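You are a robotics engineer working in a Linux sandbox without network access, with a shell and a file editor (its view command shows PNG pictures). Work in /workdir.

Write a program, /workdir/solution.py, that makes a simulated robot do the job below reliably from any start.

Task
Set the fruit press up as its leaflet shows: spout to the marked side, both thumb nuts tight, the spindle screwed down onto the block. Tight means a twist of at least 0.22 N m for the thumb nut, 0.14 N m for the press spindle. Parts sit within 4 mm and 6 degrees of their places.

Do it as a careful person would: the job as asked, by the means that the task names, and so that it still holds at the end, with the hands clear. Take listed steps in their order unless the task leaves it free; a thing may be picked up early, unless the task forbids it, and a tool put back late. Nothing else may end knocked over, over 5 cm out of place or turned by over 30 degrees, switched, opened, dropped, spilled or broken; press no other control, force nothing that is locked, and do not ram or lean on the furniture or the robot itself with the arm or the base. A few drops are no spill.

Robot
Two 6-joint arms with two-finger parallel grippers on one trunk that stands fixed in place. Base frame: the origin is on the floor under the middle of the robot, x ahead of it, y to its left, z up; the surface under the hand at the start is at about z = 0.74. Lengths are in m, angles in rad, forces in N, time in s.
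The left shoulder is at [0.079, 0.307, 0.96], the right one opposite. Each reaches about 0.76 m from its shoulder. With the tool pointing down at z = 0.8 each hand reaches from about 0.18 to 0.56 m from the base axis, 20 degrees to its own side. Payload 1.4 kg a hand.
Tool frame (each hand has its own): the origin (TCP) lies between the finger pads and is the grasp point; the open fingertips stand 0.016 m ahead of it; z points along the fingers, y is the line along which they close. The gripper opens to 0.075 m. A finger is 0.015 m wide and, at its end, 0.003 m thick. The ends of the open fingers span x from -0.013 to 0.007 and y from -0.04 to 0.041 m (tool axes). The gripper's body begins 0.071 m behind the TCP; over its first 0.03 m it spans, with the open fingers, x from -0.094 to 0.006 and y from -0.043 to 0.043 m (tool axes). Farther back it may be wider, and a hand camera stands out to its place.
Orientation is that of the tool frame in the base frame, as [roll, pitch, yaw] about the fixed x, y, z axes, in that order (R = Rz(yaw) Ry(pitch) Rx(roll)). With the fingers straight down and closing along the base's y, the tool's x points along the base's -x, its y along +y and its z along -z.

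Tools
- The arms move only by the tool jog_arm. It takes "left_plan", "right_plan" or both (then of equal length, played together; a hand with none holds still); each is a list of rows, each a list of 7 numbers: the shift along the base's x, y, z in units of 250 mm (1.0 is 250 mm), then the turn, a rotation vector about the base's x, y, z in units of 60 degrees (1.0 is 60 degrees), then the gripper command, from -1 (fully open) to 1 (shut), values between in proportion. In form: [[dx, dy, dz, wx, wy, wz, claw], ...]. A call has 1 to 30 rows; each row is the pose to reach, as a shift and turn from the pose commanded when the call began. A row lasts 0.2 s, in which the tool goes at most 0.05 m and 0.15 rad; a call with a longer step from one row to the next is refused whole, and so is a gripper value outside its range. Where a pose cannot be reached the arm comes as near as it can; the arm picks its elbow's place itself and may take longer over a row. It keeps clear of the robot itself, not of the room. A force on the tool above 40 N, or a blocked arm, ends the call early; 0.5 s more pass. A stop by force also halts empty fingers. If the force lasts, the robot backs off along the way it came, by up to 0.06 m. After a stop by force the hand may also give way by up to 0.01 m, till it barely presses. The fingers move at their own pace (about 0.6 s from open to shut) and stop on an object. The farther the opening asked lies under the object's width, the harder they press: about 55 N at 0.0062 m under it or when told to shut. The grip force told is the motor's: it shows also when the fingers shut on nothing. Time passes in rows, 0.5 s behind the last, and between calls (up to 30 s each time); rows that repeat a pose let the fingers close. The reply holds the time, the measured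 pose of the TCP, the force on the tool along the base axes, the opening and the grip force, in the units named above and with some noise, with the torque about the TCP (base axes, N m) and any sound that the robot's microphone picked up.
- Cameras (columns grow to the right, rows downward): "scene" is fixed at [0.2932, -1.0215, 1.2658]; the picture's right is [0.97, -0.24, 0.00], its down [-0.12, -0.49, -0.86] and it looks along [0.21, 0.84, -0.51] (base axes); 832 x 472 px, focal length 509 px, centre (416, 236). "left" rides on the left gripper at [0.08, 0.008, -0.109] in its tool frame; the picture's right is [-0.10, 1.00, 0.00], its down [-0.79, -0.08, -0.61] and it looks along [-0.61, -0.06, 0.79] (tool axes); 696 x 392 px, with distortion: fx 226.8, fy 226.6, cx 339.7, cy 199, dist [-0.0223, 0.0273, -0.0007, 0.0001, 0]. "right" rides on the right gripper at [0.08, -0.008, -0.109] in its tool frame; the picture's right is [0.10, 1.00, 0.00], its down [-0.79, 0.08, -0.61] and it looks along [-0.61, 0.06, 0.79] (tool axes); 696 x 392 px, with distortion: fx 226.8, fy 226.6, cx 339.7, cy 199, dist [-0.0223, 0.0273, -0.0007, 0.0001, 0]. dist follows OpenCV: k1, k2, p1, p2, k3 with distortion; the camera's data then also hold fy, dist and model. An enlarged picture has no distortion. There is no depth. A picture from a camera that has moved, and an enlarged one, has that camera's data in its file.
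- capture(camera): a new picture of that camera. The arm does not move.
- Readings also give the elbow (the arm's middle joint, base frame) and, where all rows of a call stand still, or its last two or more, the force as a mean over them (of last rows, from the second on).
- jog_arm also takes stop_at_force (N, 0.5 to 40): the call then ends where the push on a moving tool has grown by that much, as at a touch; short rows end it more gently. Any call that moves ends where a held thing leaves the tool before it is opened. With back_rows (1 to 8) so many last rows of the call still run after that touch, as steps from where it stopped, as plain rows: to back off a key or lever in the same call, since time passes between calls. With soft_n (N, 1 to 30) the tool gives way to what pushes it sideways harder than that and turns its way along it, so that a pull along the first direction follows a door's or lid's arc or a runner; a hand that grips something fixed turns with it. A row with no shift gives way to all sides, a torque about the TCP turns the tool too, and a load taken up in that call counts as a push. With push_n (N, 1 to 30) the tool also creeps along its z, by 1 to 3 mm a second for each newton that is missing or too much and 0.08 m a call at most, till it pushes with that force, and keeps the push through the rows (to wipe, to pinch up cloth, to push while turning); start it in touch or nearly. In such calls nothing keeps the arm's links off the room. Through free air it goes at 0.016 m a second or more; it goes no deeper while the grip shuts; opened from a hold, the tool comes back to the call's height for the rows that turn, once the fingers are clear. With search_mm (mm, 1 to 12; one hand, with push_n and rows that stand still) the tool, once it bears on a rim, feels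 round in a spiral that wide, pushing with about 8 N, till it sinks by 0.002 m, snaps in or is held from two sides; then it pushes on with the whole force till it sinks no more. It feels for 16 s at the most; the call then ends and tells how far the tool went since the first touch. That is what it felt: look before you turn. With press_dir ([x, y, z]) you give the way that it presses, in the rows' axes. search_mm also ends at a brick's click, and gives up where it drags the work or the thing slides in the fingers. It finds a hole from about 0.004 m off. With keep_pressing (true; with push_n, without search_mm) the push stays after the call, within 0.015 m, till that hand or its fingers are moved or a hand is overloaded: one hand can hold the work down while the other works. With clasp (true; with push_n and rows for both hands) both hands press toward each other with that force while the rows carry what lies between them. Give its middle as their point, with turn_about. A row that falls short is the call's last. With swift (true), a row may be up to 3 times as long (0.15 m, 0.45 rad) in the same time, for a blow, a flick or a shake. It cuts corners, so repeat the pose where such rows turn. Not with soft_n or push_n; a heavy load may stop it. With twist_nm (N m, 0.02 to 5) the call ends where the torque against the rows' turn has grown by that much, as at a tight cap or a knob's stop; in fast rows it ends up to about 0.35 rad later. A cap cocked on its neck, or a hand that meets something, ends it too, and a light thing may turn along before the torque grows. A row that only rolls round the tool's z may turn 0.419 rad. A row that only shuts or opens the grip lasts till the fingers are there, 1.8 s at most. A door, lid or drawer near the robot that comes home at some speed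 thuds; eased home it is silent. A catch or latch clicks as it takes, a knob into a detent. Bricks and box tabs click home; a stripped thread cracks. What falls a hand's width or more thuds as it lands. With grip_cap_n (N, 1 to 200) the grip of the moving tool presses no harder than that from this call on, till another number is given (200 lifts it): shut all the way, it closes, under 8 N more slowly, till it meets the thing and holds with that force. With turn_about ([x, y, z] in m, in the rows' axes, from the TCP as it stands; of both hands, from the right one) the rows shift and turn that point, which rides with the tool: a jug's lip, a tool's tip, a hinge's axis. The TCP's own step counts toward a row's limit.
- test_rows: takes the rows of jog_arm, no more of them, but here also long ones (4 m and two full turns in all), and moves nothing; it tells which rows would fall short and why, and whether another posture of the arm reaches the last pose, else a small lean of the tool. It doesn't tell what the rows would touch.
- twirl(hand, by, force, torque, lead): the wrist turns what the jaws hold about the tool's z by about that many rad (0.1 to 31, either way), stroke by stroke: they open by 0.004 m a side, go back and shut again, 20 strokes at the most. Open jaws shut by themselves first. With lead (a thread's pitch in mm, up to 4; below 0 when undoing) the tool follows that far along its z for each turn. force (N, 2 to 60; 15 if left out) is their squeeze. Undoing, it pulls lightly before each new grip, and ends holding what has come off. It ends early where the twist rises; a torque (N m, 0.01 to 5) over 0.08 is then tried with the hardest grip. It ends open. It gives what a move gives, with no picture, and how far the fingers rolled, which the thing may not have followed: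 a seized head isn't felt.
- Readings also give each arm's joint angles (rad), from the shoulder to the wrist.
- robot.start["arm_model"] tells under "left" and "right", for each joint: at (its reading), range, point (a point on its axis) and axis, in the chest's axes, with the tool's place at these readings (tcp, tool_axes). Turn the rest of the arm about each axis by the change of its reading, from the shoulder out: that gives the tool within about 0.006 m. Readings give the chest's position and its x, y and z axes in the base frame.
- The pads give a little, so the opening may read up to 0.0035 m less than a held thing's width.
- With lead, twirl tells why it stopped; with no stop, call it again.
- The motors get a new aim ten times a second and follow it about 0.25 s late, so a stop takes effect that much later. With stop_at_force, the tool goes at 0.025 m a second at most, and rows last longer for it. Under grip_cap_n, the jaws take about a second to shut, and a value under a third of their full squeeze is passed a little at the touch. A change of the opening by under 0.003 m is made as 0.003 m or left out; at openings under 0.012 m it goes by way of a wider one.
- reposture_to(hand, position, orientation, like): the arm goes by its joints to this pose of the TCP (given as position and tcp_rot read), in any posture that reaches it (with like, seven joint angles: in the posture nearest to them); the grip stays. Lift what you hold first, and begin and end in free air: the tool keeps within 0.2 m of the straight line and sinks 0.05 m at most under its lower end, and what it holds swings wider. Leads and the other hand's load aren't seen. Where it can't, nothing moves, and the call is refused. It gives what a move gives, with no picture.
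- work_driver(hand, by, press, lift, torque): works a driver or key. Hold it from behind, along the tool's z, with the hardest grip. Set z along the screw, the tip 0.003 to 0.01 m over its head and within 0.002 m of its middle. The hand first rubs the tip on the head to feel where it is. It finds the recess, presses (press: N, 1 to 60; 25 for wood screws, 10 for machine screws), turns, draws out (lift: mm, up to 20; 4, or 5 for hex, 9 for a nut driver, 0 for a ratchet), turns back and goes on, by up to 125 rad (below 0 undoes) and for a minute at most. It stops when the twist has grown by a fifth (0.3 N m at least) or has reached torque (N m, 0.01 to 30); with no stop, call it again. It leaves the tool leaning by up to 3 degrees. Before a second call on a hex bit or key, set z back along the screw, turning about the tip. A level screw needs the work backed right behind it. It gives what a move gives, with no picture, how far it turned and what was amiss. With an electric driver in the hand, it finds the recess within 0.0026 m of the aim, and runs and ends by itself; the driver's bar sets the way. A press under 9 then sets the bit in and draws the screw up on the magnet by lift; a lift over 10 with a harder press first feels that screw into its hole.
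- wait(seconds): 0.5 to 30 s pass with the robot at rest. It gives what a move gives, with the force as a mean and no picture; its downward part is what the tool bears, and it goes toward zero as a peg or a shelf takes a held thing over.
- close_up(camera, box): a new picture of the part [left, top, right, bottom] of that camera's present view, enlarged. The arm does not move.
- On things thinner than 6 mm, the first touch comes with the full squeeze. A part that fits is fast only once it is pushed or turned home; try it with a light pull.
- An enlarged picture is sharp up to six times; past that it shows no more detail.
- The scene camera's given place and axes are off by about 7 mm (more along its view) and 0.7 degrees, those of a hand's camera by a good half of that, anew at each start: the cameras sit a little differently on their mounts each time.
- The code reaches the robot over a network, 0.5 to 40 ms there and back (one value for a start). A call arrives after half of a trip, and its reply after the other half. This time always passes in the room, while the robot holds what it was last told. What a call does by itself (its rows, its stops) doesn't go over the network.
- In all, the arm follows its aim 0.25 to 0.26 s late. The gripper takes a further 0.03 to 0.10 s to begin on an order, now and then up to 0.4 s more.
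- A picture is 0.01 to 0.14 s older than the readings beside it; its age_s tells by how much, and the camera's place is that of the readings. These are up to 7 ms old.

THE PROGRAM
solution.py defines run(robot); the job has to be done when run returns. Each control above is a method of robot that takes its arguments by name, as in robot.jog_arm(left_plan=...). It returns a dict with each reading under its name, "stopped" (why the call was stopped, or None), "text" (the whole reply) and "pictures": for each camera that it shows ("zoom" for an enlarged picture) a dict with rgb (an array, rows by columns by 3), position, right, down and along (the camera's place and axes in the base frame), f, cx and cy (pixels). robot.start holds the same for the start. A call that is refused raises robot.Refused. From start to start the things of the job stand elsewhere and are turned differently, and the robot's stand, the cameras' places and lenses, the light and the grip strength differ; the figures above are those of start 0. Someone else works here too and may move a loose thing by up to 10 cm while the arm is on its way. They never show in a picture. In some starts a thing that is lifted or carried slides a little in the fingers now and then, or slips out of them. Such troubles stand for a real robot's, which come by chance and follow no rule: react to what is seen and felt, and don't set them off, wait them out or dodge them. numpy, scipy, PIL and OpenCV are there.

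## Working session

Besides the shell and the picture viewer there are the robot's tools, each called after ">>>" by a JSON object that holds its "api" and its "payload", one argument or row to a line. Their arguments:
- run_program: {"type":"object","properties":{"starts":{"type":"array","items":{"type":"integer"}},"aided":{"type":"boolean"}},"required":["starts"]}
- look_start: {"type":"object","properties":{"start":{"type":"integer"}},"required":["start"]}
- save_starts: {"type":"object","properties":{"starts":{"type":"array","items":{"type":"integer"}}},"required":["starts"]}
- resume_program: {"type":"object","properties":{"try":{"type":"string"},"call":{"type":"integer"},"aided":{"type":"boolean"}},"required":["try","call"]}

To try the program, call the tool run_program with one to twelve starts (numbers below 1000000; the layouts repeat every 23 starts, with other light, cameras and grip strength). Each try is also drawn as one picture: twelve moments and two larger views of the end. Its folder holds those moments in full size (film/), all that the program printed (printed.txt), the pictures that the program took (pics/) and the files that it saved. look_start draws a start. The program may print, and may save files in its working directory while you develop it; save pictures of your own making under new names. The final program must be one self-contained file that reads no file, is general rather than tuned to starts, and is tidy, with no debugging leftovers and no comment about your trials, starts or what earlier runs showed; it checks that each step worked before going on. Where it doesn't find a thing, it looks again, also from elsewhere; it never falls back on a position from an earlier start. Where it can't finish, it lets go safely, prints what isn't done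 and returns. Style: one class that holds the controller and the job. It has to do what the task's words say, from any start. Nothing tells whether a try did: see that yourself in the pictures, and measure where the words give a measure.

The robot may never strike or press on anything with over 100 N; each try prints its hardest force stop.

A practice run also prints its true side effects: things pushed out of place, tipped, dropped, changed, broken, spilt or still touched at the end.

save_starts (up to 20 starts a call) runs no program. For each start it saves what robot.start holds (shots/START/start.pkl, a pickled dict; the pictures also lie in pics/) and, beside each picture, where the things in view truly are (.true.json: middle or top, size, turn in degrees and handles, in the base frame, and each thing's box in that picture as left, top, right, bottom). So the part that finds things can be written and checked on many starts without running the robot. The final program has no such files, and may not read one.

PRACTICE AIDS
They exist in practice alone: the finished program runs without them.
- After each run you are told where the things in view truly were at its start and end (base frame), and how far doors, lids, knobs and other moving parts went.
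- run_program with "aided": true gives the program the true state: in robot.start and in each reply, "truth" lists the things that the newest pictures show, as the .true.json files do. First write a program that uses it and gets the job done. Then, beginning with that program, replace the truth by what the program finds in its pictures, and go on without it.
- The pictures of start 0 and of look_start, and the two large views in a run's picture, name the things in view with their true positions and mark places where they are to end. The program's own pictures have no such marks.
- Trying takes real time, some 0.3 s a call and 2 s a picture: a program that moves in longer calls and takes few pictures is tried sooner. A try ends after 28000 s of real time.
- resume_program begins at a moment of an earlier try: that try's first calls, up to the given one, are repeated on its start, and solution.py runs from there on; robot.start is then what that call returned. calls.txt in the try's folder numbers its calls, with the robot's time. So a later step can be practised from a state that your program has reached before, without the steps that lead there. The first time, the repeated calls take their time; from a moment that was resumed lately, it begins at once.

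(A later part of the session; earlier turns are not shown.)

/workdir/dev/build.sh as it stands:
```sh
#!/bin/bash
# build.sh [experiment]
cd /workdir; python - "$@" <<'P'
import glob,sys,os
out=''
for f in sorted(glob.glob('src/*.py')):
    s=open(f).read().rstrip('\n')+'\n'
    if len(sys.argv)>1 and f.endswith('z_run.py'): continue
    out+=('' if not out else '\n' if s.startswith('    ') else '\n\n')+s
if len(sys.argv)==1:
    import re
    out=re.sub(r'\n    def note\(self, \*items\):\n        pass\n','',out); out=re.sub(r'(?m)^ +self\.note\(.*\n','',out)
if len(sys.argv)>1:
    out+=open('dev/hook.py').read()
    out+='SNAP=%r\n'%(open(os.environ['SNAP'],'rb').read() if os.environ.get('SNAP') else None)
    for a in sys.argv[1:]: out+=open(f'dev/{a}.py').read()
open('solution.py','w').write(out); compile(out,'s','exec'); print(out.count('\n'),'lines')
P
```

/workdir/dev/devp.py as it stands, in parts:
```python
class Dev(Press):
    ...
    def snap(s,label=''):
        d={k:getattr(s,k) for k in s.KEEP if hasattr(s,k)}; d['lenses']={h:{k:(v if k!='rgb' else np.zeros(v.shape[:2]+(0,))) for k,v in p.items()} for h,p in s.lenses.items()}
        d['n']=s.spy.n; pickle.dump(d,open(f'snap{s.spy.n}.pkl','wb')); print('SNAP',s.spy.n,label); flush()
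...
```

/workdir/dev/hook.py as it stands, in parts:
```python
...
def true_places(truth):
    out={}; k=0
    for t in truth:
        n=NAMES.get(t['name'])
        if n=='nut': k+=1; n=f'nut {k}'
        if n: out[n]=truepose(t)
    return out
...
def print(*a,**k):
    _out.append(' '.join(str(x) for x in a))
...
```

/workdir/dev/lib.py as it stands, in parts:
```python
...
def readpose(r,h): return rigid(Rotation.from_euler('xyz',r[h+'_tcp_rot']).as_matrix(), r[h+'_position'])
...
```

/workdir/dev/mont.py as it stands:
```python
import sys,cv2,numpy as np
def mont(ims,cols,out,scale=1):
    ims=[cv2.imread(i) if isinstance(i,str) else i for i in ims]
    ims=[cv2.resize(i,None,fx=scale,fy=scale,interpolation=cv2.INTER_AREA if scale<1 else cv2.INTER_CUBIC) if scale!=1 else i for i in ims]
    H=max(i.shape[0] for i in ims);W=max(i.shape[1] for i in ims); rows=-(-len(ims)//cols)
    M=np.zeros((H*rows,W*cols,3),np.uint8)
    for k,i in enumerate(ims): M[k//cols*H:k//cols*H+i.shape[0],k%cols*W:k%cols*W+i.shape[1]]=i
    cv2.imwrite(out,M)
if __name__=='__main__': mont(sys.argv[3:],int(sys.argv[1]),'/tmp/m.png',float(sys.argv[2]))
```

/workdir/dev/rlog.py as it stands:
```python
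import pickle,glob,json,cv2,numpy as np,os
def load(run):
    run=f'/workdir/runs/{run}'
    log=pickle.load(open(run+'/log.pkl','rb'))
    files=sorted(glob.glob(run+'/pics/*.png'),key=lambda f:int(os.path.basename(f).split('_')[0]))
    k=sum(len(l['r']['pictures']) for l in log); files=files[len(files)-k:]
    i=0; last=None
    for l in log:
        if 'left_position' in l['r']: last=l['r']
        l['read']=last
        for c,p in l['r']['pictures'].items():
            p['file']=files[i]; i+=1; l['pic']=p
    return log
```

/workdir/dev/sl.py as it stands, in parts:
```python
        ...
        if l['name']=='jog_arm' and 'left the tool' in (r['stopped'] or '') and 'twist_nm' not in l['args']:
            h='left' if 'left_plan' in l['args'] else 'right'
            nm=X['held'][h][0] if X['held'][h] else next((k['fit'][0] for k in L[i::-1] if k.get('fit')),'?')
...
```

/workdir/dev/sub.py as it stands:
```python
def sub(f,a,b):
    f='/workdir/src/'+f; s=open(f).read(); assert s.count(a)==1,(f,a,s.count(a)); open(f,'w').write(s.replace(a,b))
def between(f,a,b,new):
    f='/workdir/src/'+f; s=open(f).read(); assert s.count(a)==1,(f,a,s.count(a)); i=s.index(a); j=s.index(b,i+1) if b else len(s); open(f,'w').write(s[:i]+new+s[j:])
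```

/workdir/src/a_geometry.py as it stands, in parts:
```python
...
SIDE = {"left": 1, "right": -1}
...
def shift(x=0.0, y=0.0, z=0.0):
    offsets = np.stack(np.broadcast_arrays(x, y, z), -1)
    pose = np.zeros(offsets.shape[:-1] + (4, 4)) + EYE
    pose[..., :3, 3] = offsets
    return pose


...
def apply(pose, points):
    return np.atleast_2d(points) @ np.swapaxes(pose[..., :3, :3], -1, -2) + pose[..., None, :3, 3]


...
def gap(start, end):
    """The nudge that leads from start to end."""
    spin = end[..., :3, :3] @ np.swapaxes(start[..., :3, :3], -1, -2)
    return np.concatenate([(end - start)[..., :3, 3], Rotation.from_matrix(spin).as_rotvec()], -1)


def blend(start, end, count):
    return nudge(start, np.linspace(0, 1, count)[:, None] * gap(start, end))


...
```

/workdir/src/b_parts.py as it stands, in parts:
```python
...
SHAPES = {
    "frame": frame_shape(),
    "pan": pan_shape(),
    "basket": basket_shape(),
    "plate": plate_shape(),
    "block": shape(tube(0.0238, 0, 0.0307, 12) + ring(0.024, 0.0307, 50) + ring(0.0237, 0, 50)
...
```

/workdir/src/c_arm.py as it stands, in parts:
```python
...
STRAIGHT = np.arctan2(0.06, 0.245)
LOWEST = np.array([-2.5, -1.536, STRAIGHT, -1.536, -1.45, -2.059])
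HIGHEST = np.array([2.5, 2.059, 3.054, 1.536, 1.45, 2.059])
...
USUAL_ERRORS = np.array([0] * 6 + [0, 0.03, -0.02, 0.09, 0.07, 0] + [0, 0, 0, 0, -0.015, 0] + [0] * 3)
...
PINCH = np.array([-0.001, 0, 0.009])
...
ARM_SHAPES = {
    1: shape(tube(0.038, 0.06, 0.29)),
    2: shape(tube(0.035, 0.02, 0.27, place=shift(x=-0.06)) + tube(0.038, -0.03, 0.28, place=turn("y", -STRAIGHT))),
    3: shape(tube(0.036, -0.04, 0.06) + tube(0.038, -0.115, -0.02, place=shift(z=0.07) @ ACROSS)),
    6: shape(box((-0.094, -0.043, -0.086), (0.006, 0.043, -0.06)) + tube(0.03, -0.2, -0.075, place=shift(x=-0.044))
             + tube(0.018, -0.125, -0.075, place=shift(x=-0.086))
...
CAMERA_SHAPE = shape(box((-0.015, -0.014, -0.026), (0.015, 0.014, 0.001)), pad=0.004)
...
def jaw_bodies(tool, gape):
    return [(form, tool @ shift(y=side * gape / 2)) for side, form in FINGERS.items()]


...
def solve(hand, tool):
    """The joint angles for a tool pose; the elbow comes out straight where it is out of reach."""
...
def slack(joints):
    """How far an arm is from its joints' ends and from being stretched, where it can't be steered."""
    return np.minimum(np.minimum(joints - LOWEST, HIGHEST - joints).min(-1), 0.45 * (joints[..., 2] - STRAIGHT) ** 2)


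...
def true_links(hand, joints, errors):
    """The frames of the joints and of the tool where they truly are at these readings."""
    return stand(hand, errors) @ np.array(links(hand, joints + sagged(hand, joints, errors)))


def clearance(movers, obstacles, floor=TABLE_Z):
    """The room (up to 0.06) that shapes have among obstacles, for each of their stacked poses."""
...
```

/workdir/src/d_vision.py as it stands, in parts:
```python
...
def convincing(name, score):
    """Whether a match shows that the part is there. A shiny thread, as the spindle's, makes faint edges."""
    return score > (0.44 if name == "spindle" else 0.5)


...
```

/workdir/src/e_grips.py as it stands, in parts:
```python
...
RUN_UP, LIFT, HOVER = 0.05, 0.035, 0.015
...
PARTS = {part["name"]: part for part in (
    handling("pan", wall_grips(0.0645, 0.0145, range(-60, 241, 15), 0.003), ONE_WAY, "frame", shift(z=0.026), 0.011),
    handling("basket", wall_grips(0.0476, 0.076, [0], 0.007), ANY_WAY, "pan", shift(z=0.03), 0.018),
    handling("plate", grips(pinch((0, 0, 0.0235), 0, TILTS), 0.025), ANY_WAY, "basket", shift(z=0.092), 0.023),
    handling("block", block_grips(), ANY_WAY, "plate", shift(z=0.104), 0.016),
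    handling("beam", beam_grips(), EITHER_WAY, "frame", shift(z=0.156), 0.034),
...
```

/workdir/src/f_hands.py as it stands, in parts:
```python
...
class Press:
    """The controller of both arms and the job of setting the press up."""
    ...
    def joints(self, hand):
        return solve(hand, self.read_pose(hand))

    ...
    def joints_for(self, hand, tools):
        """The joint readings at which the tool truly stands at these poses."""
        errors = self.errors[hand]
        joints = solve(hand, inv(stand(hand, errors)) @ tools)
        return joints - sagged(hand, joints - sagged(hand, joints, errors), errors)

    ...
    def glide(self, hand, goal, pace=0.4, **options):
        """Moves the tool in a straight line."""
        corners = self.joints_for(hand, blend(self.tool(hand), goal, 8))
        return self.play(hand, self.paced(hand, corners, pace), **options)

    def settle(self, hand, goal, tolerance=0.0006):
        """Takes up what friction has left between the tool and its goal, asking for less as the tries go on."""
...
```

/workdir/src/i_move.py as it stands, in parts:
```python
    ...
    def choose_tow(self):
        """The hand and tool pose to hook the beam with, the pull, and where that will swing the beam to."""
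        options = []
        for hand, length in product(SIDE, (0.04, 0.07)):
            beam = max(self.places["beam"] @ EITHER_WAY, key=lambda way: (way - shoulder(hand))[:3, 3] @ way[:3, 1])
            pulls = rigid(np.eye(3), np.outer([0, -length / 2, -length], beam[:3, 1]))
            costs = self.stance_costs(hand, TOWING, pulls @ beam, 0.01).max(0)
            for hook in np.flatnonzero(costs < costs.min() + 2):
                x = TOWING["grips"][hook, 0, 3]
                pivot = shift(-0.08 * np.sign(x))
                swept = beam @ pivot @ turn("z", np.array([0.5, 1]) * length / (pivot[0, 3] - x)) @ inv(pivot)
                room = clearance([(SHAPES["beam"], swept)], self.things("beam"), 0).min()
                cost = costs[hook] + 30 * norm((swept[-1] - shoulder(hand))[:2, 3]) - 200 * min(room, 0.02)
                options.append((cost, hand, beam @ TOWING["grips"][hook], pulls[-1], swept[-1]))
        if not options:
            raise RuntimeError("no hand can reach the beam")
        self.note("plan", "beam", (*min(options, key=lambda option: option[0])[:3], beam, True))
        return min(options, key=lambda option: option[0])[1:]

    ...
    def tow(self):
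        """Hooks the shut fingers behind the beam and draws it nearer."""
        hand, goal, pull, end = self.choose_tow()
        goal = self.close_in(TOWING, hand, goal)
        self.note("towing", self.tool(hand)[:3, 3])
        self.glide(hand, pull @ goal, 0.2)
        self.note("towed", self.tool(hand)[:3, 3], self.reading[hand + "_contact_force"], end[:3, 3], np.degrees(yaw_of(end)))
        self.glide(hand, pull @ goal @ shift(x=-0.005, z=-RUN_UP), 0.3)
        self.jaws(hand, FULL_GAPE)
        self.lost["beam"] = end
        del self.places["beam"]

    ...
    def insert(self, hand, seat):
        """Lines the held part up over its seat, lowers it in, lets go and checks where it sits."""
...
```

```bash
cd /workdir; sed -n '/\[454 /,/\[466 /p' runs/035_start81/dev.txt | cut -c1-170; cat > /tmp/q.py <<'E'
import sys; sys.path.insert(0,'/workdir/dev')
from lib import *
d=pickle.load(open('/tmp/snap.pkl','rb')); e=d['errors']['right']
L=pickle.load(open(f'/workdir/runs/035_start81/log.pkl','rb')); pl=d['places']
for l in L:
    if l['extra']: pl=l['extra']['places']
    if (420<=l['n']<=426 or 442<=l['n']<=447 or 455<=l['n']<=464) and l['name']=='jog_arm':
        r=l['r']; j=solve('right',readpose(r,'right')); fr=true_links('right',j,e); out=[]
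        B=[(ARM_SHAPES[k],fr[k]) for k in (1,2,3,6)]+jaw_bodies(fr[-1],r['right_grip_width'])+[(CAMERA_SHAPE,fr[-1]@d['mounts']['right'])]
        for nm,b in zip('UFWH12C',B):
            c={n:clearance([b],[(SHAPES[n],p)],0) for n,p in pl.items()}; c['table']=clearance([b],[])
            n=min(c,key=c.get)
            if c[n]<.012: out.append(f'{nm}:{n} {c[n]*1000:.0f}')
        print(l['n'],len(l['args']['right_plan']),np.round(j,2),fr[-1][:3,3],r['right_contact_force'],r['right_grip_width'],out,[(t['centre'][:2],t['yaw']) for t in r.get('truth',[]) if t['name']=='cross beam'])
E
python /tmp/q.py
```

```text
[454 552s] look right beam 0.93 [-0.2, 0.2, 1.0, -0.0, -0.1, 0.1] vs true [-2.3, 3.8, -0.8, 0.2, 0.0, -179.4]
[454 552s] plan beam right cost 6.56 final tilt 50 heading 80 at [0.06  0.    0.012]
[456 559s] look right beam 0.78 [5.6, -5.3, -0.0, 0.1, -0.0, -0.3] vs true [3.3, -1.5, -0.8, 0.2, 0.3, -179.7]
[458 561s] look right beam 0.73 [1.4, 3.5, 0.2, 0.3, -0.0, 0.6] vs true [4.7, 2.0, -0.6, 0.3, 0.7, -179.0]
[459 562s] lead right False 0.0071
[460 564s] lead right False 0.0044
[461 564s] lead right False 0.003
  [462] stopped: stopped in row 3 (right hand): the force on the tool passed its limit at 40 N (the readings are from after the stop); the commanded pose is now the measu
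Trying again: stopped in row 3 (right hand): the force on the tool passed its limit at 40 N (the readings are from after the stop); the commanded pose is now the measured
[466 570s] look right beam 0.76 [-16.2, -4.9, -6.7, -0.4, 0.1, -1.0] vs true [-10.5, -2.9, -7.3, -0.2, -0.1, 179.9]
420 1 [ 0.21  1.39  0.66  0.32 -0.13  1.48] [ 0.7175 -0.0887  0.757 ] [-5.0, -1.5, 0.5] 0.0 ['F:frame 11', 'H:beam 11', '1:table 2', '2:table 5'] [([0.673, -0.059], 97.0)]
421 1 [ 0.21  1.39  0.66  0.32 -0.13  1.48] [ 0.7179 -0.0894  0.7562] [11.9, 2.8, -2.8] 0.0 ['F:frame 11', 'H:beam 11', '1:table 2', '2:table 4'] [([0.673, -0.059], 97.0)]
422 1 [ 0.21  1.39  0.67  0.31 -0.13  1.48] [ 0.7161 -0.0886  0.7542] [-12.1, -2.5, 1.8] 0.0 ['F:frame 10', 'H:beam 9', '1:table -0', '2:table 2'] [([0.673, -0.059], 97.0)]
423 3 [ 0.21  1.38  0.67  0.31 -0.13  1.48] [ 0.7175 -0.0889  0.7564] [1.8, 1.2, -1.4] 0.0 ['F:frame 11', 'H:beam 11', '1:table 2', '2:table 4'] [([0.673, -0.059], 97.0)]
424 1 [ 0.21  1.38  0.67  0.31 -0.13  1.48] [ 0.7175 -0.0887  0.7572] [-2.4, -1.3, -2.0] 0.0 ['F:frame 11', 'H:beam 11', '1:table 3', '2:table 5'] [([0.673, -0.059], 97.0)]
425 14 [ 0.22  1.15  1.13  0.05 -0.12  1.49] [ 0.6871 -0.0934  0.7695] [9.5, -0.2, -1.4] 0.0 ['F:frame 12', '1:beam -2', '2:beam 1'] [([0.668, -0.059], 93.0)]
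426 7 [ 0.21  0.97  1.39  0.05 -0.13  1.47] [ 0.6427 -0.1074  0.7856] [4.2, 1.3, -0.7] 0.0 ['1:beam 11'] [([0.665, -0.059], 91.0)]
442 1 [0.35 1.32 0.78 0.2  0.42 0.45] [ 0.7057 -0.1181  0.7556] [-1.4, 0.4, 0.6] 0.0 ['F:frame 5', '1:table 1', '2:table 1', 'C:table 6'] [([0.665, -0.059], 91.0)]
443 1 [0.35 1.31 0.77 0.19 0.42 0.45] [ 0.709  -0.1175  0.7598] [7.1, 2.6, -0.9] 0.0 ['F:frame 6', '1:table 5', '2:table 5', 'C:table 9'] [([0.665, -0.059], 91.0)]
444 1 [0.35 1.31 0.76 0.21 0.43 0.45] [ 0.7071 -0.1175  0.7617] [-8.8, -3.7, 2.6] 0.0 ['F:frame 9', '1:beam 6', '2:table 7'] [([0.665, -0.059], 91.0)]
445 3 [0.35 1.31 0.78 0.19 0.43 0.45] [ 0.7075 -0.1184  0.7576] [2.9, 0.4, 0.3] 0.0 ['F:frame 5', '1:table 3', '2:table 3', 'C:table 7'] [([0.665, -0.059], 91.0)]
446 12 [ 0.37  1.12  1.16 -0.04  0.45  0.46] [ 0.6776 -0.121   0.7645] [1.3, -0.6, -0.9] 0.0 ['F:frame 8', '1:beam -4', '2:beam -4', 'C:table 10'] [([0.658, -0.059], 86.0)]
447 7 [0.42 0.95 1.38 0.03 0.46 0.51] [ 0.6228 -0.11    0.7796] [3.1, 0.9, -0.6] 0.0 [] [([0.651, -0.058], 80.0)]
455 21 [ 0.08  1.22  0.76  0.79 -0.85 -1.16] [ 0.6302 -0.1531  0.7868] [-5.0, 0.4, 0.1] 0.056 [] [([0.651, -0.058], 80.0)]
457 5 [ 0.08  1.32  0.62  0.8  -0.85 -1.14] [ 0.6431 -0.1467  0.7739] [-5.6, 0.0, -0.5] 0.056 ['2:beam 0'] [([0.651, -0.058], 80.0)]
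459 5 [ 0.13  1.41  0.5   0.79 -0.86 -1.09] [ 0.6495 -0.12    0.7622] [-8.4, -1.1, 1.3] 0.056 ['1:table 8', '2:beam 5', 'C:table 10'] [([0.651, -0.058], 80.0)]
460 4 [ 0.13  1.43  0.49  0.81 -0.85 -1.09] [ 0.6436 -0.1193  0.754 ] [-9.6, -0.8, 0.6] 0.056 ['1:table -1', '2:table -1', 'C:table 4'] [([0.651, -0.058], 80.0)]
461 1 [ 0.13  1.42  0.51  0.8  -0.85 -1.09] [ 0.6422 -0.1198  0.7523] [-19.9, -0.9, 2.9] 0.0558 ['1:table -3', '2:table -2', 'C:table 2'] [([0.65, -0.058], 80.0)]
462 3 [ 0.13  1.44  0.51  0.82 -0.86 -1.09] [ 0.6371 -0.1209  0.7452] [5.5, 1.3, -0.3] 0.056 ['1:table -11', '2:table -9', 'C:table -5'] [([0.65, -0.058], 80.0)]
463 2 [ 0.13  1.43  0.49  0.81 -0.86 -1.1 ] [ 0.6433 -0.1207  0.7528] [8.9, -1.1, 0.7] 0.075 ['1:table -2', '2:table -2', 'C:table 2'] [([0.65, -0.058], 80.0)]
464 7 [ 0.06  1.31  0.58  0.92 -0.87 -1.19] [ 0.6336 -0.1584  0.7889] [-6.5, 0.4, 0.1] 0.075 [] [([0.65, -0.058], 80.0)]
```

```bash
cd /workdir; cat > /tmp/q.py <<'E'
import sys,re; sys.path.insert(0,'/workdir/dev')
from lib import *
for f in sorted(glob.glob('/workdir/runs/02[2-9]_*/dev.txt')+glob.glob('/workdir/runs/030_*/dev.txt')):
    txt=open(f).read(); ev=re.findall(r'\[(\d+) \d+s\] (took (\w+) (\w+)|towing)',txt)
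    try: L={l['n']:l for l in pickle.load(open(f.replace('dev.txt','log.pkl'),'rb'))}
    except Exception: continue
    o=[]
    for n,w,h,name in ev:
        n=int(n); r=L[n]['r']
        if not h: h='left' if 'left_plan' in L[n]['args'] else 'right'
        j=solve(h,readpose(r,h))
        if j[2]<.72:
            k=n-1; F=[]
            while L[k]['name']=='jog_arm': F.append(norm(L[k]['r'][h+'_contact_force'])); k-=1
            o.append(f'{name or "TOW"} e{j[2]:.2f} n{len(F)} F{max(F):.0f}')
    if o: print(f.split('/')[3],int(f.split('start')[1].split('/')[0])%23,o)
E
python /tmp/q.py
```

```text
022_start27 4 ['TOW e0.63 n8 F12']
022_start28 5 ['basket e0.69 n9 F13']
022_start35 12 ['beam e0.70 n4 F7', 'spindle e0.62 n9 F13']
022_start40 17 ['TOW e0.64 n2 F9']
023_start51 5 ['basket e0.68 n1 F5']
023_start58 12 ['beam e0.72 n5 F6']
029_start70 1 ['beam e0.64 n8 F12']
030_start74 5 ['basket e0.68 n7 F14']
```

```bash
cd /workdir; cat > /tmp/ed.py <<'E'
import sys; sys.path.insert(0,'/workdir/dev')
from sub import *
sub('c_arm.py','''    return np.minimum(np.minimum(joints - LOWEST, HIGHEST - joints).min(-1), 0.45 * (joints[..., 2] - STRAIGHT) ** 2)
''','''    bend = joints[..., 2] - STRAIGHT
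    return np.minimum(np.minimum(joints - LOWEST, HIGHEST - joints).min(-1), 0.45 * bend ** 2 - 0.02)
''')
sub('i_move.py','''        self.glide(hand, pull @ goal, 0.2)
''','''        for step in blend(goal, pull @ goal, 6)[1:]:
            self.glide(hand, step, 0.2)
        self.settle(hand, pull @ goal, 0.003)
''')
sub('i_move.py','product(SIDE, (0.04, 0.07))','product(SIDE, (0.04, 0.06, 0.08))')
sub('i_move.py','np.array([0.5, 1]) * length / (pivot[0, 3] - x))','np.array([0.5, 1]) * (length - 0.01) / (pivot[0, 3] - x))')
E
python /tmp/ed.py; SNAP=/tmp/snap.pkl dev/build.sh devp e16; cd dev; (OMP_NUM_THREADS=1 python t11.py 0 1 2 3 4 5 6 7 8 9 > /tmp/t11a.txt 2>&1 &) ; OMP_NUM_THREADS=1 python t11.py 10 11 12 13 14 15 16 17 18 19 > /tmp/t11b.txt 2>&1; sleep 45; cat /tmp/t11a.txt /tmp/t11b.txt | cut -c1-330
```

```text
1999 lines
0 y0.21 pan:l4.4/10 (3.9) r2.2/40 (1.3)  basket:r1.0/10 (0.7)  plate:r1.3/40 (0.8)  block:l2.1/50 (1.5)  beam:r6.9/12 (3.8) r2.2/20 (1.3)  nut 1:r1.9/30 (0.9) Sr50/130/2.1  nut 2:r1.7/30 (0.8) Sr50/130/1.9  spindle:r3.1/5 (1.2) Sr50/105/1.7  32
1 y0.21 pan:l2.3/45 (1.4)  basket:r1.0/30 (0.6)  plate:l1.6/45 (1.0)  block:r1.8/40 (1.2)  beam:TOWr17.3x-0.08t50p0.04 TOWr14.2x0.04t40p0.06 r6.9/12 (3.8) r2.1/20 (1.2)  nut 1:r2.0/40 (0.9) Sr50/110/2.2  nut 2:r1.8/30 (0.8) Sr45/130/1.9  spindle:r3.1/5 (1.2) Sr50/105/1.7  34
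2 y0.21 pan:l4.2/0 (3.8) l2.2/40 (1.3)  basket:r0.9/40 (0.6)  plate:l1.4/40 (0.9)  block:r1.8/40 (1.2)  beam:r2.3/50 (1.0)  nut 1:r2.1/50 (1.0) Sl50/130/2.0  nut 2:r1.9/30 (0.9) Sr50/130/2.0  spindle:r3.2/5 (1.2) Sl50/105/2.0  24
3 y0.21 pan:l3.5/30 (1.8)  basket:r1.0/45 (0.6)  plate:l1.3/30 (0.9)  block:l2.0/50 (1.2)  beam:r2.9/45 (1.6)  nut 1:l2.0/50 (0.8) Sl50/130/1.9  nut 2:r1.9/40 (0.9) Sr50/110/2.1  spindle:r5.1/20 (5.0) r2.8/5 (1.2) Sl50/105/1.8  25
4 y0.21 pan:l2.3/45 (1.4)  basket:r0.9/40 (0.6)  plate:l1.6/45 (1.0)  block:r1.7/40 (1.2)  beam:r7.5/12 (3.8) r2.1/20 (1.2)  nut 1:r1.9/40 (0.9) Sr50/110/2.2  nut 2:r1.8/30 (0.8) Sr45/130/1.9  spindle:r2.8/5 (1.2) Sr50/105/1.7  25
5 y0.22 pan:l1.8/10 (1.1)  basket:FAIL plate:l1.6/10 (1.0)  block:l1.7/10 (1.2)  beam:l2.1/50 (0.8)  nut 1:l1.8/30 (0.8) Sl10/150/1.8  nut 2:l1.8/40 (0.8) Sl40/130/1.9  spindle:l4.0/35 (1.2) Sl40/105/1.7  19
6 y0.32 pan:r2.3/40 (1.3)  basket:r1.0/10 (0.7)  plate:r1.5/45 (0.9)  block:r2.1/50 (1.2)  beam:r4.6/20 (2.0)  nut 1:r1.9/40 (0.8) Sr50/130/2.1  nut 2:r1.7/30 (0.8) Sr50/130/1.9  spindle:r7.1/48 (4.8) l2.7/5 (1.2) Sr50/105/1.7  27
7 y0.21 pan:l2.9/45 (1.4)  basket:r1.0/45 (0.6)  plate:l1.6/50 (0.9)  block:l1.9/45 (1.2)  beam:r2.2/20 (1.2)  nut 1:r2.0/50 (0.9) Sl50/110/2.1  nut 2:r1.8/30 (0.8) Sr50/130/1.9  spindle:r2.8/5 (1.2) Sr50/105/1.8  16
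8 y0.21 pan:r2.6/30 (1.7)  basket:r1.1/30 (0.7)  plate:r1.9/50 (0.9)  block:r2.0/45 (1.2)  beam:r3.5/20 (1.9)  nut 1:r1.8/40 (0.8) Sr45/130/1.9  nut 2:r1.8/40 (0.8) Sr40/130/1.9  spindle:r5.1/5 (5.0) r2.9/25 (1.2) Sr45/105/1.7  23
9 y0.21 pan:r2.8/30 (1.8)  basket:r1.0/10 (0.7)  plate:l1.7/50 (1.1)  block:r1.8/40 (1.2)  beam:r2.3/45 (1.1)  nut 1:r1.9/30 (0.9) Sr50/130/2.1  nut 2:r1.8/30 (0.8) Sr50/130/1.9  spindle:r5.6/45 (5.1) r2.9/5 (1.2) Sr50/105/1.7  27
10 y0.21 pan:l4.3/0 (4.2) r2.5/50 (1.4)  basket:r1.0/10 (0.7)  plate:l1.8/50 (1.1)  block:r1.7/30 (1.2)  beam:r6.9/12 (3.8) r2.2/20 (1.3)  nut 1:r1.9/40 (0.8) Sr50/130/2.1  nut 2:r1.7/30 (0.8) Sr50/130/1.9  spindle:r5.2/11 (4.6) r2.8/5 (1.2) Sr50/105/1.7  48
11 y0.21 pan:l2.4/40 (1.3)  basket:r0.9/40 (0.6)  plate:l1.4/40 (0.9)  block:l1.8/45 (1.2)  beam:l2.5/50 (1.0)  nut 1:r2.1/50 (1.0) Sl50/130/2.0  nut 2:r1.8/30 (0.9) Sr50/130/2.0  spindle:r3.6/5 (1.4) Sl50/105/2.0  17
12 y0.21 pan:r3.2/20 (2.4)  basket:r1.0/40 (0.6)  plate:r1.3/30 (0.8)  block:r1.7/20 (1.2)  beam:TOWr15.4x0.09t50p0.04 TOWr17.6x-0.09t50p0.04 l5.8/50 (4.8) r2.6/10 (1.7)  nut 1:r1.8/30 (0.8) Sr45/130/1.9  nut 2:r1.7/30 (0.8) Sr40/130/1.9  spindle:r6.4/48 (5.2) r3.0/25 (1.2) Sr45/105/1.7  43
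13 y0.21 pan:l2.3/40 (1.4)  basket:r1.0/40 (0.6)  plate:l1.6/45 (1.0)  block:l2.1/50 (1.3)  beam:r7.4/23 (1.1)  nut 1:r2.0/45 (0.9) Sr50/110/2.2  nut 2:r1.8/30 (0.8) Sr45/130/1.9  spindle:r3.3/5 (1.5) Sr50/105/1.7  16
14 y0.22 pan:l2.3/40 (1.3)  basket:r1.1/10 (0.8)  plate:l1.5/40 (0.9)  block:l2.1/50 (1.2)  beam:r2.7/20 (1.5)  nut 1:r2.0/45 (0.9) Sl50/110/2.1  nut 2:r1.8/30 (0.8) Sr50/130/1.9  spindle:r5.4/30 (4.8) r2.8/5 (1.2) Sr50/105/1.8  24
15 y0.21 pan:r2.9/40 (1.3)  basket:r1.1/10 (0.7)  plate:r1.5/45 (0.9)  block:l2.0/50 (1.3)  beam:TOWr14.8x-0.04t50p0.08 r2.3/50 (0.9)  nut 1:r2.0/40 (0.9) Sr50/110/2.2  nut 2:r1.8/30 (0.8) Sr45/130/1.9  spindle:r4.6/5 (1.5) Sr50/105/1.7  18
16 y0.21 pan:l2.3/40 (1.3)  basket:r1.0/40 (0.6)  plate:l1.6/30 (1.0)  block:l1.8/40 (1.2)  beam:r2.3/50 (1.0)  nut 1:r2.1/50 (1.0) Sl50/130/2.0  nut 2:r1.9/30 (0.9) Sr50/130/2.0  spindle:r5.4/45 (5.0) r2.8/5 (1.2) Sr50/105/2.0  29
17 y0.21 pan:l2.3/40 (1.4)  basket:r1.0/40 (0.6)  plate:l1.7/45 (1.0)  block:l2.0/50 (1.3)  beam:TOWr14.4x-0.04t50p0.04 r7.3/23 (5.2) r3.4/30 (2.1)  nut 1:r2.1/50 (1.0) Sl50/90/2.4  nut 2:r1.9/40 (0.9) Sr50/110/2.1  spindle:r3.2/25 (1.1) Sr50/105/2.1  22
18 y0.21 pan:l2.9/40 (1.8)  basket:r0.9/40 (0.6)  plate:l1.5/40 (0.9)  block:l1.9/45 (1.2)  beam:r2.5/40 (1.1)  nut 1:r2.0/50 (0.9) Sl50/110/2.1  nut 2:r1.8/30 (0.8) Sr50/130/1.9  spindle:r4.3/35 (1.3) Sr50/105/1.8  15
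19 y0.21 pan:l2.2/40 (1.3)  basket:r1.2/50 (0.6)  plate:l1.4/40 (0.9)  block:l1.9/40 (1.2)  beam:r5.0/30 (5.5) l3.4/30 (2.1)  nut 1:l2.1/50 (0.8) Sl50/110/2.1  nut 2:r2.0/45 (0.9) Sr50/90/2.4  spindle:r2.7/5 (1.2) Sl50/105/2.1  34
```

>>> {"api": "resume_program", "payload": {
  "try": "030_start81",
  "call": 413,
  "aided": true
}}

```text
start 81: the program ran to its end; ended at 736 s after 158 calls; force stops 0; side effects: none; picture: runs/036_start81/film.png
truly, at the start (base frame, m): juice pan middle [0.493, -0.011, 0.751], turned 94.0 degrees; slatted press basket middle [0.319, -0.383, 0.782], turned -12.0 degrees; pressing plate middle [0.334, 0.12, 0.754], turned 88.0 degrees; packing block middle [0.311, -0.024, 0.756], turned 129.0 degrees; cross beam middle [0.632, -0.149, 0.751], turned 97.0 degrees; thumb nut middle [0.483, -0.47, 0.793], turned -107.0 degrees; thumb nut middle [0.468, -0.518, 0.793], turned -107.0 degrees; press spindle middle [0.555, -0.73, 0.748], turned -166.0 degrees; press frame middle [0.495, -0.25, 0.833], turned -90.0 degrees; spindle rest middle [0.467, -0.523, 0.761], turned -107.0 degrees
truly, at the end (base frame, m): juice pan middle [0.479, -0.251, 0.777], turned -90.0 degrees; slatted press basket middle [0.494, -0.252, 0.812], turned 135.0 degrees; pressing plate middle [0.495, -0.251, 0.846], turned 27.0 degrees; packing block middle [0.494, -0.25, 0.86], turned 96.0 degrees; cross beam middle [0.494, -0.25, 0.907], turned -90.0 degrees; thumb nut middle [0.483, -0.47, 0.793], turned -107.0 degrees; thumb nut middle [0.468, -0.518, 0.793], turned -107.0 degrees; press spindle middle [0.555, -0.73, 0.748], turned -166.0 degrees; clay seedling pot middle [0.05, 0.605, 0.964], turned 0.0 degrees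; press frame middle [0.495, -0.25, 0.833], turned -90.0 degrees; spindle rest middle [0.467, -0.523, 0.761], turned -107.0 degrees; clay seedling pot middle [-0.1, 0.605, 0.964], turned 0.0 degrees
[413 0s] plan beam left cost inf final tilt 30 heading -84 at [-0.06  -0.     0.012]
[413 0s] plan beam right cost 17.91 final tilt 40 heading -69 at [0.0662 0.0455 0.0116]
[422 498s] towing [ 0.7202 -0.1136  0.7583]
TRUE [([0.673, -0.059, 0.751], 97.0, 0)]
Trying again: something holds the right hand up
[446 545s] plan beam left cost inf final tilt 30 heading -113 at [-0.06  -0.     0.012]
[446 545s] plan beam right cost 17.26 final tilt 50 heading 7 at [-0.04    0.048   0.0139]
[457 560s] towing [ 0.6845 -0.0391  0.7588]
TRUE [([0.634, -0.061, 0.751], 67.0, 0)]
Trying again: something holds the right hand up
[480 604s] plan beam left cost 5.2 final tilt 50 heading -75 at [-0.015 -0.     0.012]
[488 619s] took left beam 0.0358
[495 627s] plan beam left cost 4.35 stage [ 0.3191 -0.1599] tilt 50 heading -74 at 
[510 660s] plan beam right cost 1.91 final tilt 10 heading -253 at [0.    0.    0.012]
[520 677s] took right beam 0.0358
[523 680s] plan beam right cost 1.21 final tilt 9 heading -91 at 
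[569 728s] seated beam ([-0.8, -0.8, 1.5, 0.0, -0.2, 0.2], 'vs true [0.2, -0.8, 1.5, 0.3, 0.0, -179.8]', 'z', 0.1575)
DONE
real 295 sim 735.6 calls 571 in calls 265
```

```bash
cd /workdir/dev; cat > /tmp/q.py <<'E'
import sys; sys.path.insert(0,'/workdir/dev')
from lib import *
import types
T=json.load(open('truth.json')); st=5
start=pickle.load(open(f'../shots/{st}/start.pkl','rb')); P=Press(types.SimpleNamespace(start=start)); P.errors={h:USUAL_ERRORS for h in SIDE}
P.places=true_places(T[str(st)]); print({n:p[:2,3] for n,p in P.places.items()})
part=PARTS['basket']; starts=P.places['basket']@part['turns']; tools=starts[:,None]@part['grips']
for h in SIDE:
    stages=np.array([tools,tools@shift(z=-RUN_UP/2),tools@shift(z=-RUN_UP),shift(z=LIFT)@tools]); j=P.joints_for(h,stages); f=slack(j).min(0)
    for k in np.argsort(-f.ravel())[:4]:
        i=np.unravel_index(k,f.shape); print(h,i,f[i],j[(slice(None),*i)][:,2], np.round(j[(0,*i)],2))
E
python /tmp/q.py; grep -E "plan basket|Trying" ../runs/030_start74/dev.txt ../runs/023_start51/dev.txt ../runs/022_start28/dev.txt | cut -c1-170
```

```text
{'pan': array([0.2113, 0.6969]), 'basket': array([0.743, 0.173]), 'plate': array([0.053, 0.5  ]), 'block': array([0.152, 0.592]), 'beam': array([0.603, 0.385]), 'nut 1': array([0.486, 0.077]), 'nut 2': array([0.503, 0.03 ]), 'spindle': array([0.5752, 0.1726]), 'rest': array([0.504, 0.025]), 'frame': array([0.385, 0.385])}
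left (np.int64(16), np.int64(7)) 0.024273688493421427 [0.6557 0.8935 1.0588 0.5538] [-0.17  1.27  0.66  0.37 -0.25 -0.22]
left (np.int64(1), np.int64(15)) 0.01693724512960722 [0.6374 0.8685 1.0273 0.5267] [-0.18  1.27  0.64  0.4   0.34  0.3 ]
left (np.int64(2), np.int64(15)) 0.008991141288845438 [0.6106 0.8781 1.057  0.494 ] [-0.23  1.29  0.61  0.37  0.11  0.08]
left (np.int64(15), np.int64(7)) -0.018820135098849413 [0.5157 0.8311 1.023  0.2914] [-0.12  1.34  0.52  0.41 -0.01 -0.01]
right (np.int64(18), np.int64(7)) -0.019979450182910707 [0.247  0.2469 0.2469 0.2469] [ 0.66  1.49  0.25  0.53 -0.02 -0.01]
right (np.int64(6), np.int64(15)) -0.01997952963953732 [0.2469 0.2469 0.2469 0.2469] [ 0.53  1.49  0.25  0.53 -0.12 -0.09]
right (np.int64(5), np.int64(15)) -0.019979544476571163 [0.2469 0.2469 0.2469 0.2469] [0.57 1.49 0.25 0.53 0.11 0.1 ]
right (np.int64(17), np.int64(7)) -0.01997973172586312 [0.2469 0.2469 0.2469 0.2469] [0.7  1.49 0.25 0.55 0.21 0.19]
../runs/030_start74/dev.txt:[263 325s] plan basket left cost 2.5 final tilt 50 heading 14 at [-0.0476 -0.      0.076 ]
../runs/030_start74/dev.txt:[279 349s] plan basket left cost 0.75 final tilt 52 heading 78 at 
../runs/030_start74/dev.txt:Trying again: stopped in row 1 (left hand): the held thing left the tool; the commanded pose is now the measured one
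../runs/023_start51/dev.txt:[522 587s] plan basket left cost 1.63 final tilt 50 heading 13 at [-0.0476 -0.      0.076 ]
../runs/023_start51/dev.txt:[534 609s] plan basket left cost 0.75 final tilt 51 heading 78 at 
../runs/022_start28/dev.txt:[579 606s] plan basket left cost 1.62 final tilt 50 heading 15 at [-0.0476 -0.      0.076 ]
../runs/022_start28/dev.txt:[598 633s] plan basket left cost 0.77 final tilt 47 heading 78 at 
../runs/022_start28/dev.txt:Trying again: the plate is not where it was
../runs/022_start28/dev.txt:Trying again: the plate is not where it was
../runs/022_start28/dev.txt:Trying again: the plate doesn't go in
```

```bash
cd /workdir; grep -n -A14 "took .* pan" runs/030_start80/dev.txt | cut -c1-200 | head -30; sed -n '/^def match/,$p' src/d_vision.py
```

```text
71:[122 153s] took left pan 0.0022
72-[123 155s] lead left True 0.0089
73-[124 156s] lead left True 0.013
74-[126 157s] hold left pan 0.35 [0.5, -0.3, 2.2, 1.5, 1.9, -0.9] 
75-[127 157s] hold left pan 0.63 [-0.1, 0.3, 9.0, -3.6, 8.8, -71.2] 
76-Trying again: the pan has shifted in the fingers
77-[129 160s] hold left pan 0.46 [1.3, 1.2, 0.8, 6.2, -0.4, 27.8] 
78-[130 160s] hold left pan 0.57 [3.0, 4.5, 1.7, 0.2, 0.5, -2.0] 
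79-Giving up: there is no place for the pan. Not done: pan, basket, plate, block, beam, nut 1, nut 2, spindle.
80-  [131] stopped: stopped in row 8 (left hand): the held thing left the tool; the commanded pose is now the measured one
81-While withdrawing: stopped in row 8 (left hand): the held thing left the tool; the commanded pose is now the measured one
82-real 284 sim 169.2 calls 132 in calls 176
def match(pictures, form, guess, doubt, bodies=(), reach=0.0, widths=FROM_AFAR[1:], start=None):
    """Fits a shape's pose to the edges in pictures, given a guess and its covariance.

    Gives the pose, its covariance and the share of its outline that lies on edges.
    """
    pose = guess if start is None else start
    pose = slide(pictures[0], form, pose, bodies, reach)[0] if reach else pose
    prior = inv(doubt)
    for width in widths:
        rows = []
        for picture in pictures:
            points, pixels, normals = outline(picture, form, pose, bodies)
            if len(points):
                local = apply(inv(picture["pose"]), points)
                slope = np.c_[normals, -(normals * local[:, :2]).sum(1) / local[:, 2]] * picture["f"] / local[:, 2:]
                slope = slope @ picture["pose"][:3, :3].T
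                rows.append((np.c_[slope, np.cross(points - pose[:3, 3], slope)],
                             *crossings(picture, pixels, normals, width + 2)))
        if sum(len(row[0]) for row in rows) < 20:
            return guess, doubt, 0.0
        jacobian, places, strengths = (np.vstack(column) for column in zip(*rows))
        step, pull = np.zeros(6), prior @ gap(pose, guess)
        for sigma in width / np.array([2, 2.5, 3]):
            misses = places - (jacobian @ step)[:, None]
            weights = strengths * np.exp(-0.5 * (misses / sigma) ** 2)
            weights /= (weights.sum(1, keepdims=True) + 0.15) * 9 * sigma ** 2
            information = jacobian.T @ (jacobian * weights.sum(1, keepdims=True)) + prior
            step = np.linalg.solve(information, jacobian.T @ (weights * places).sum(1) + pull)
        pose = nudge(pose, step)
    tolerance = np.maximum(1.0, 0.0003 * norm(jacobian[:, :3], axis=1, keepdims=True))
    return pose, inv(information), (strengths * np.exp(-0.5 * (misses / tolerance) ** 2)).max(1).mean()


def seek(picture, form, guess, doubt, bodies, reach, tries=8, enough=0.66):
    """Matches a shape from its guessed pose and, unless that fits well, from poses around it."""
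    best = match([picture], form, guess, doubt, bodies, reach)
    for offset in np.random.default_rng(0).multivariate_normal(np.zeros(6), doubt, tries):
        if best[2] < enough:
            fit = match([picture], form, guess, doubt, bodies, reach, FROM_AFAR, nudge(guess, offset))
            best = max(best, fit, key=lambda each: each[2])
    return best


def recognise(picture, form, guesses, doubt, bodies, reach, finalists=4):
    """Matches a shape from those of many guessed poses whose outlines fit best."""
    slid = [(*slide(picture, form, guess, bodies, reach), guess) for guess in guesses]
    slid = sorted(slid, key=lambda each: each[1])[-finalists:]
    fits = [match([picture], form, guess, doubt, bodies, 0, FROM_AFAR, pose) for pose, _, guess in slid]
    return max(fits, key=lambda fit: fit[2])


def by_spout(picture, pan, bodies):
    """The pan's pose turned to where the picture shows its spout, or None if it isn't plain to see."""
    poses, evidence = pan @ turn("z", np.radians(np.arange(0, 360, 2))), []
    for pose in poses:
        _, pixels, normals = outline(picture, SHAPES["spout"], pose, bodies)
        evidence.append((edge_fits(picture, 1.4, pixels[:, None], normals) - 0.3).sum() if len(pixels) else 0)
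    return poses[np.argmax(evidence)] if max(evidence) > 11 else None


def by_face(picture, block):
    """The block's pose, turned over unless the dark bore shows at its foot. None if neither face is plain to see."""
    facing = unit(apply(inv(block), picture["pose"][:3, 3])[0] - SHAPES["block"]["middle"])[2]
    if abs(facing) < 0.3:
        return None
    circles = np.array([ring(radius, 0.031 * (facing > 0), 24, block)[0][1] for radius in (0.006, 0.019)])
    middle, rim = np.median(sample(picture["features"], project(picture, circles))[..., 0], axis=1)
    return block if (middle < rim - 0.3) == (facing < 0) else block @ RESTING["block"][2]


def make_out(picture, name, guess, doubt, bodies, reach, tries, enough=0.66):
    """Seeks a part. The pan fits fairly well at any turn, so its spout is sought apart."""
    fit = seek(picture, SHAPES[name], guess, doubt, bodies, reach, tries, enough)
    turned = by_spout(picture, fit[0], bodies) if name == "pan" and fit[2] > 0.4 else None
    if turned is not None and abs(gap(fit[0], turned)[5]) > 0.04:
        return match([picture], SHAPES[name], turned, doubt, bodies, 0, FROM_AFAR[3:])
    return fit


def convincing(name, score):
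    """Whether a match shows that the part is there. A shiny thread, as the spindle's, makes faint edges."""
    return score > (0.44 if name == "spindle" else 0.5)


def patches(colours, seen, tone, size):
    """The cells of a map that are the middles of patches of this tone and size; the clearest first."""
    tolerance = np.array([0.2, 0.05, 0.05]) + 0.2 * np.abs(tone)
    likeness = np.exp(-0.5 * np.square((colours - tone) / tolerance).sum(2)) * seen
    contrast = cv2.GaussianBlur(likeness, (0, 0), size) - cv2.GaussianBlur(likeness, (0, 0), 2 * size)
    peaks = (contrast > 0.02) & seen & (contrast == cv2.dilate(contrast, np.ones((int(size) * 2 + 1,) * 2)))
    return sorted(zip(*np.nonzero(peaks)), key=lambda cell: -contrast[cell])


def lettering(picture, frame):
    """How much brighter the middle of the frame's near face is than its ends."""
    x, z = np.meshgrid(np.linspace(-0.07, 0.07, 141), np.linspace(0.009, 0.018, 10))
    face = sample(picture["features"], project(picture, apply(frame, np.stack([x, 0 * x - 0.079, z], -1))))[..., 0]
    return (face[:, 42:99].mean(1) - np.median(np.c_[face[:, :35], face[:, -35:]], axis=1)).max()


# What things look like: their tone against the table's wood, the point in the middle of that patch,
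# its size, and the turn after which they look the same. Big things come first, as they hide the small ones.

RED, BLACK = (-0.6, 1.08, 0.37), (-1.0, -0.13, -0.27)
LOOKS = {
    "frame": (RED, (0, 0, 0.02), 0.05, PI),
    "leaflet": ((0.25, -0.13, -0.28), (0, 0.02, 0.04), 0.08, PI),
    "basket": ((-0.38, 0.18, 0.33), (0, 0, 0.045), 0.035, 0),
    "pan": ((-0.17, -0.19, -0.32), (0, 0, 0.01), 0.035, 2 * PI),
    "beam": (RED, (0, 0, 0.015), 0.05, PI),
    "plate": ((0.05, 0.08, 0.26), (0, 0, 0.012), 0.025, 0),
    "block": ((-0.25, 0.24, 0.4), (0, 0, 0.016), 0.018, 0),
    "rest": ((0.1, 0.04, 0.22), (0, 0, 0.028), 0.035, PI),
    "nut 1": (BLACK, (0, 0, 0.014), 0.011, PI / 4),
    "nut 2": (BLACK, (0, 0, 0.014), 0.011, PI / 4),
    "spindle": (BLACK, (0, 0, BAR_Z), 0.014, 2 * PI),
}
CELL, TALLEST = 0.005, 0.085
LIKELY, SURE = 0.53, 0.63
TABLE_MAP = np.stack(np.meshgrid(np.arange(-0.7, 0.7, CELL), np.arange(-0.36, 0.45, CELL), 0.0), -1)[:, :, 0]
# The left arm's base, shoulder and elbow angles from which its camera overlooks the table.
LOOKOUTS = [(0, -0.5, 1.7), (-0.35, 0, 1.35), (0, 0.3, 1.0), (0.5, 0, 1.6), (-0.35, 0, 1.6),
            (-0.7, -0.5, 1.7), (0.9, -0.5, 1.7)]


def standing(name, point, rest):
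    """The poses, one for each turn, in which a thing rests with the middle of its patch at a point."""
    _, anchor, _, period = LOOKS[name]
    period = period if abs(rest[2, 2]) > 0.5 else 2 * PI
    count = int(period * SHAPES[name]["radius"] / 0.008) + 1
    yaws = np.arctan2(point[1], point[0]) - PI / 2 + period * (np.arange(count) / count - 0.5)
    return shift(*point) @ turn("z", yaws) @ shift(*-apply(rest, anchor)[0]) @ rest


def shown(picture, form, pose, bodies):
    """The share of a shape's outline that lies in the picture and isn't hidden by other bodies."""
    whole = dict(picture, centre=np.array(picture["rgb"].shape[1::-1]) / 2, f=1.0)
    return len(outline(picture, form, pose, bodies)[0]) / max(len(outline(whole, form, pose, [])[0]), 1)
```

```bash
cd /workdir; cat > /tmp/q.py <<'E'
import sys,re; sys.path.insert(0,'/workdir/dev')
from lib import *
from collections import defaultdict
S=defaultdict(list)
for f in sorted(glob.glob('/workdir/runs/02[3-9]_*/dev.txt')+glob.glob('/workdir/runs/030_*/dev.txt')):
    txt=open(f).read()
    if 'INSTALL pan' not in txt: continue
    L=pickle.load(open(f.replace('dev.txt','log.pkl'),'rb')); D={l['n']:l for l in L}
    for n,h,name in re.findall(r'\[(\d+) \d+s\] took (\w+) (\w+(?: \d)?) ',txt):
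        n=int(n); hs=[]
        for k in range(n+1,n+16):
            if k in D and D[k].get('tag')=='hold': hs.append(D[k])
            elif hs: break
        if not hs: continue
        l=hs[-1]; nm,g,p,sc=l['fit']; x=l['extra']; T=true_links(h,solve(h,readpose(x['reading'],h)),x['errors'][h])[-1]
        pin=apply(T,PINCH)[0]; mv=(apply(p@inv(g),pin)[0]-pin)@T[:3,:3]; rot=np.degrees(norm(gap(g,p)[3:]))
        S[name.split()[0]].append((mv[2]*1000,norm(mv)*1000,rot,sc))
        if name!='spindle' and (norm(mv)>.005 or not convincing(name,sc) or rot>7):
            nxt=[m for m in re.findall(r'(?s)\[%d \d+s\] took.*?\n(Trying[^\n]*|\[\d+ \d+s\] (?:seated|took))'%n,txt)]
            print(f.split('/')[3],name,l['n'],np.round(mv*1000),round(rot),round(sc,2),len(hs),nxt[0][:90] if nxt else '')
for k,v in S.items(): v=np.array(v); print(k,len(v),np.round(np.percentile(v,[5,50,95],axis=0).T,1).tolist())
E
python /tmp/q.py
```

```text
023_start31 basket 287 [ 5.  1. -4.] 1 0.75 1 [334 309s] seated
023_start65 basket 210 [ 4. -2. -5.] 2 0.7 1 [277 301s] seated
024_start37 basket 263 [-6. -3. -1.] 2 0.69 1 [332 407s] seated
024_start46 basket 227 [-4. -2. -0.] 3 0.69 1 [352 408s] seated
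024_start50 basket 194 [ 3. -2. -4.] 1 0.69 1 [237 273s] seated
024_start50 nut 2 753 [2. 1. 6.] 5 0.76 1 [798 974s] seated
029_start60 basket 214 [-4. -3. -1.] 1 0.7 1 [262 280s] seated
029_start72 basket 237 [ 3. -1. -3.] 2 0.7 1 [293 338s] seated
030_start74 plate 356 [-1.  1.  6.] 0 0.62 1 Trying again: stopped in row 1 (left hand): the held thing left the tool; the commanded po
030_start75 basket 356 [-5. -2. -1.] 2 0.66 1 [402 415s] seated
030_start80 pan 127 [ 34.  46. -52.] 72 0.63 2 Trying again: the pan has shifted in the fingers
030_start83 basket 209 [-5. -3. -0.] 2 0.63 1 [265 292s] seated
pan 57 [[-1.1, -0.1, 2.1], [0.3, 1.2, 2.6], [0.4, 2.7, 4.1], [0.6, 0.7, 0.8]]
basket 47 [[-3.8, -2.0, 0.1], [2.2, 4.3, 6.1], [0.3, 1.3, 3.1], [0.6, 0.7, 0.8]]
plate 48 [[-0.7, -0.1, 0.7], [0.3, 0.6, 1.4], [0.1, 0.2, 0.7], [0.7, 0.7, 0.8]]
block 47 [[-1.6, -0.5, 0.7], [0.3, 1.0, 2.0], [0.1, 0.5, 1.2], [0.7, 0.8, 0.9]]
beam 51 [[-1.4, -0.1, 0.9], [0.4, 1.0, 2.6], [0.3, 1.0, 2.3], [0.6, 0.8, 0.9]]
nut 90 [[-1.5, -0.3, 1.1], [0.4, 1.1, 2.3], [0.3, 0.9, 2.9], [0.8, 0.8, 0.9]]
spindle 74 [[-1.6, -0.1, 1.3], [0.5, 1.1, 3.1], [0.1, 0.7, 2.3], [0.5, 0.6, 0.8]]
```

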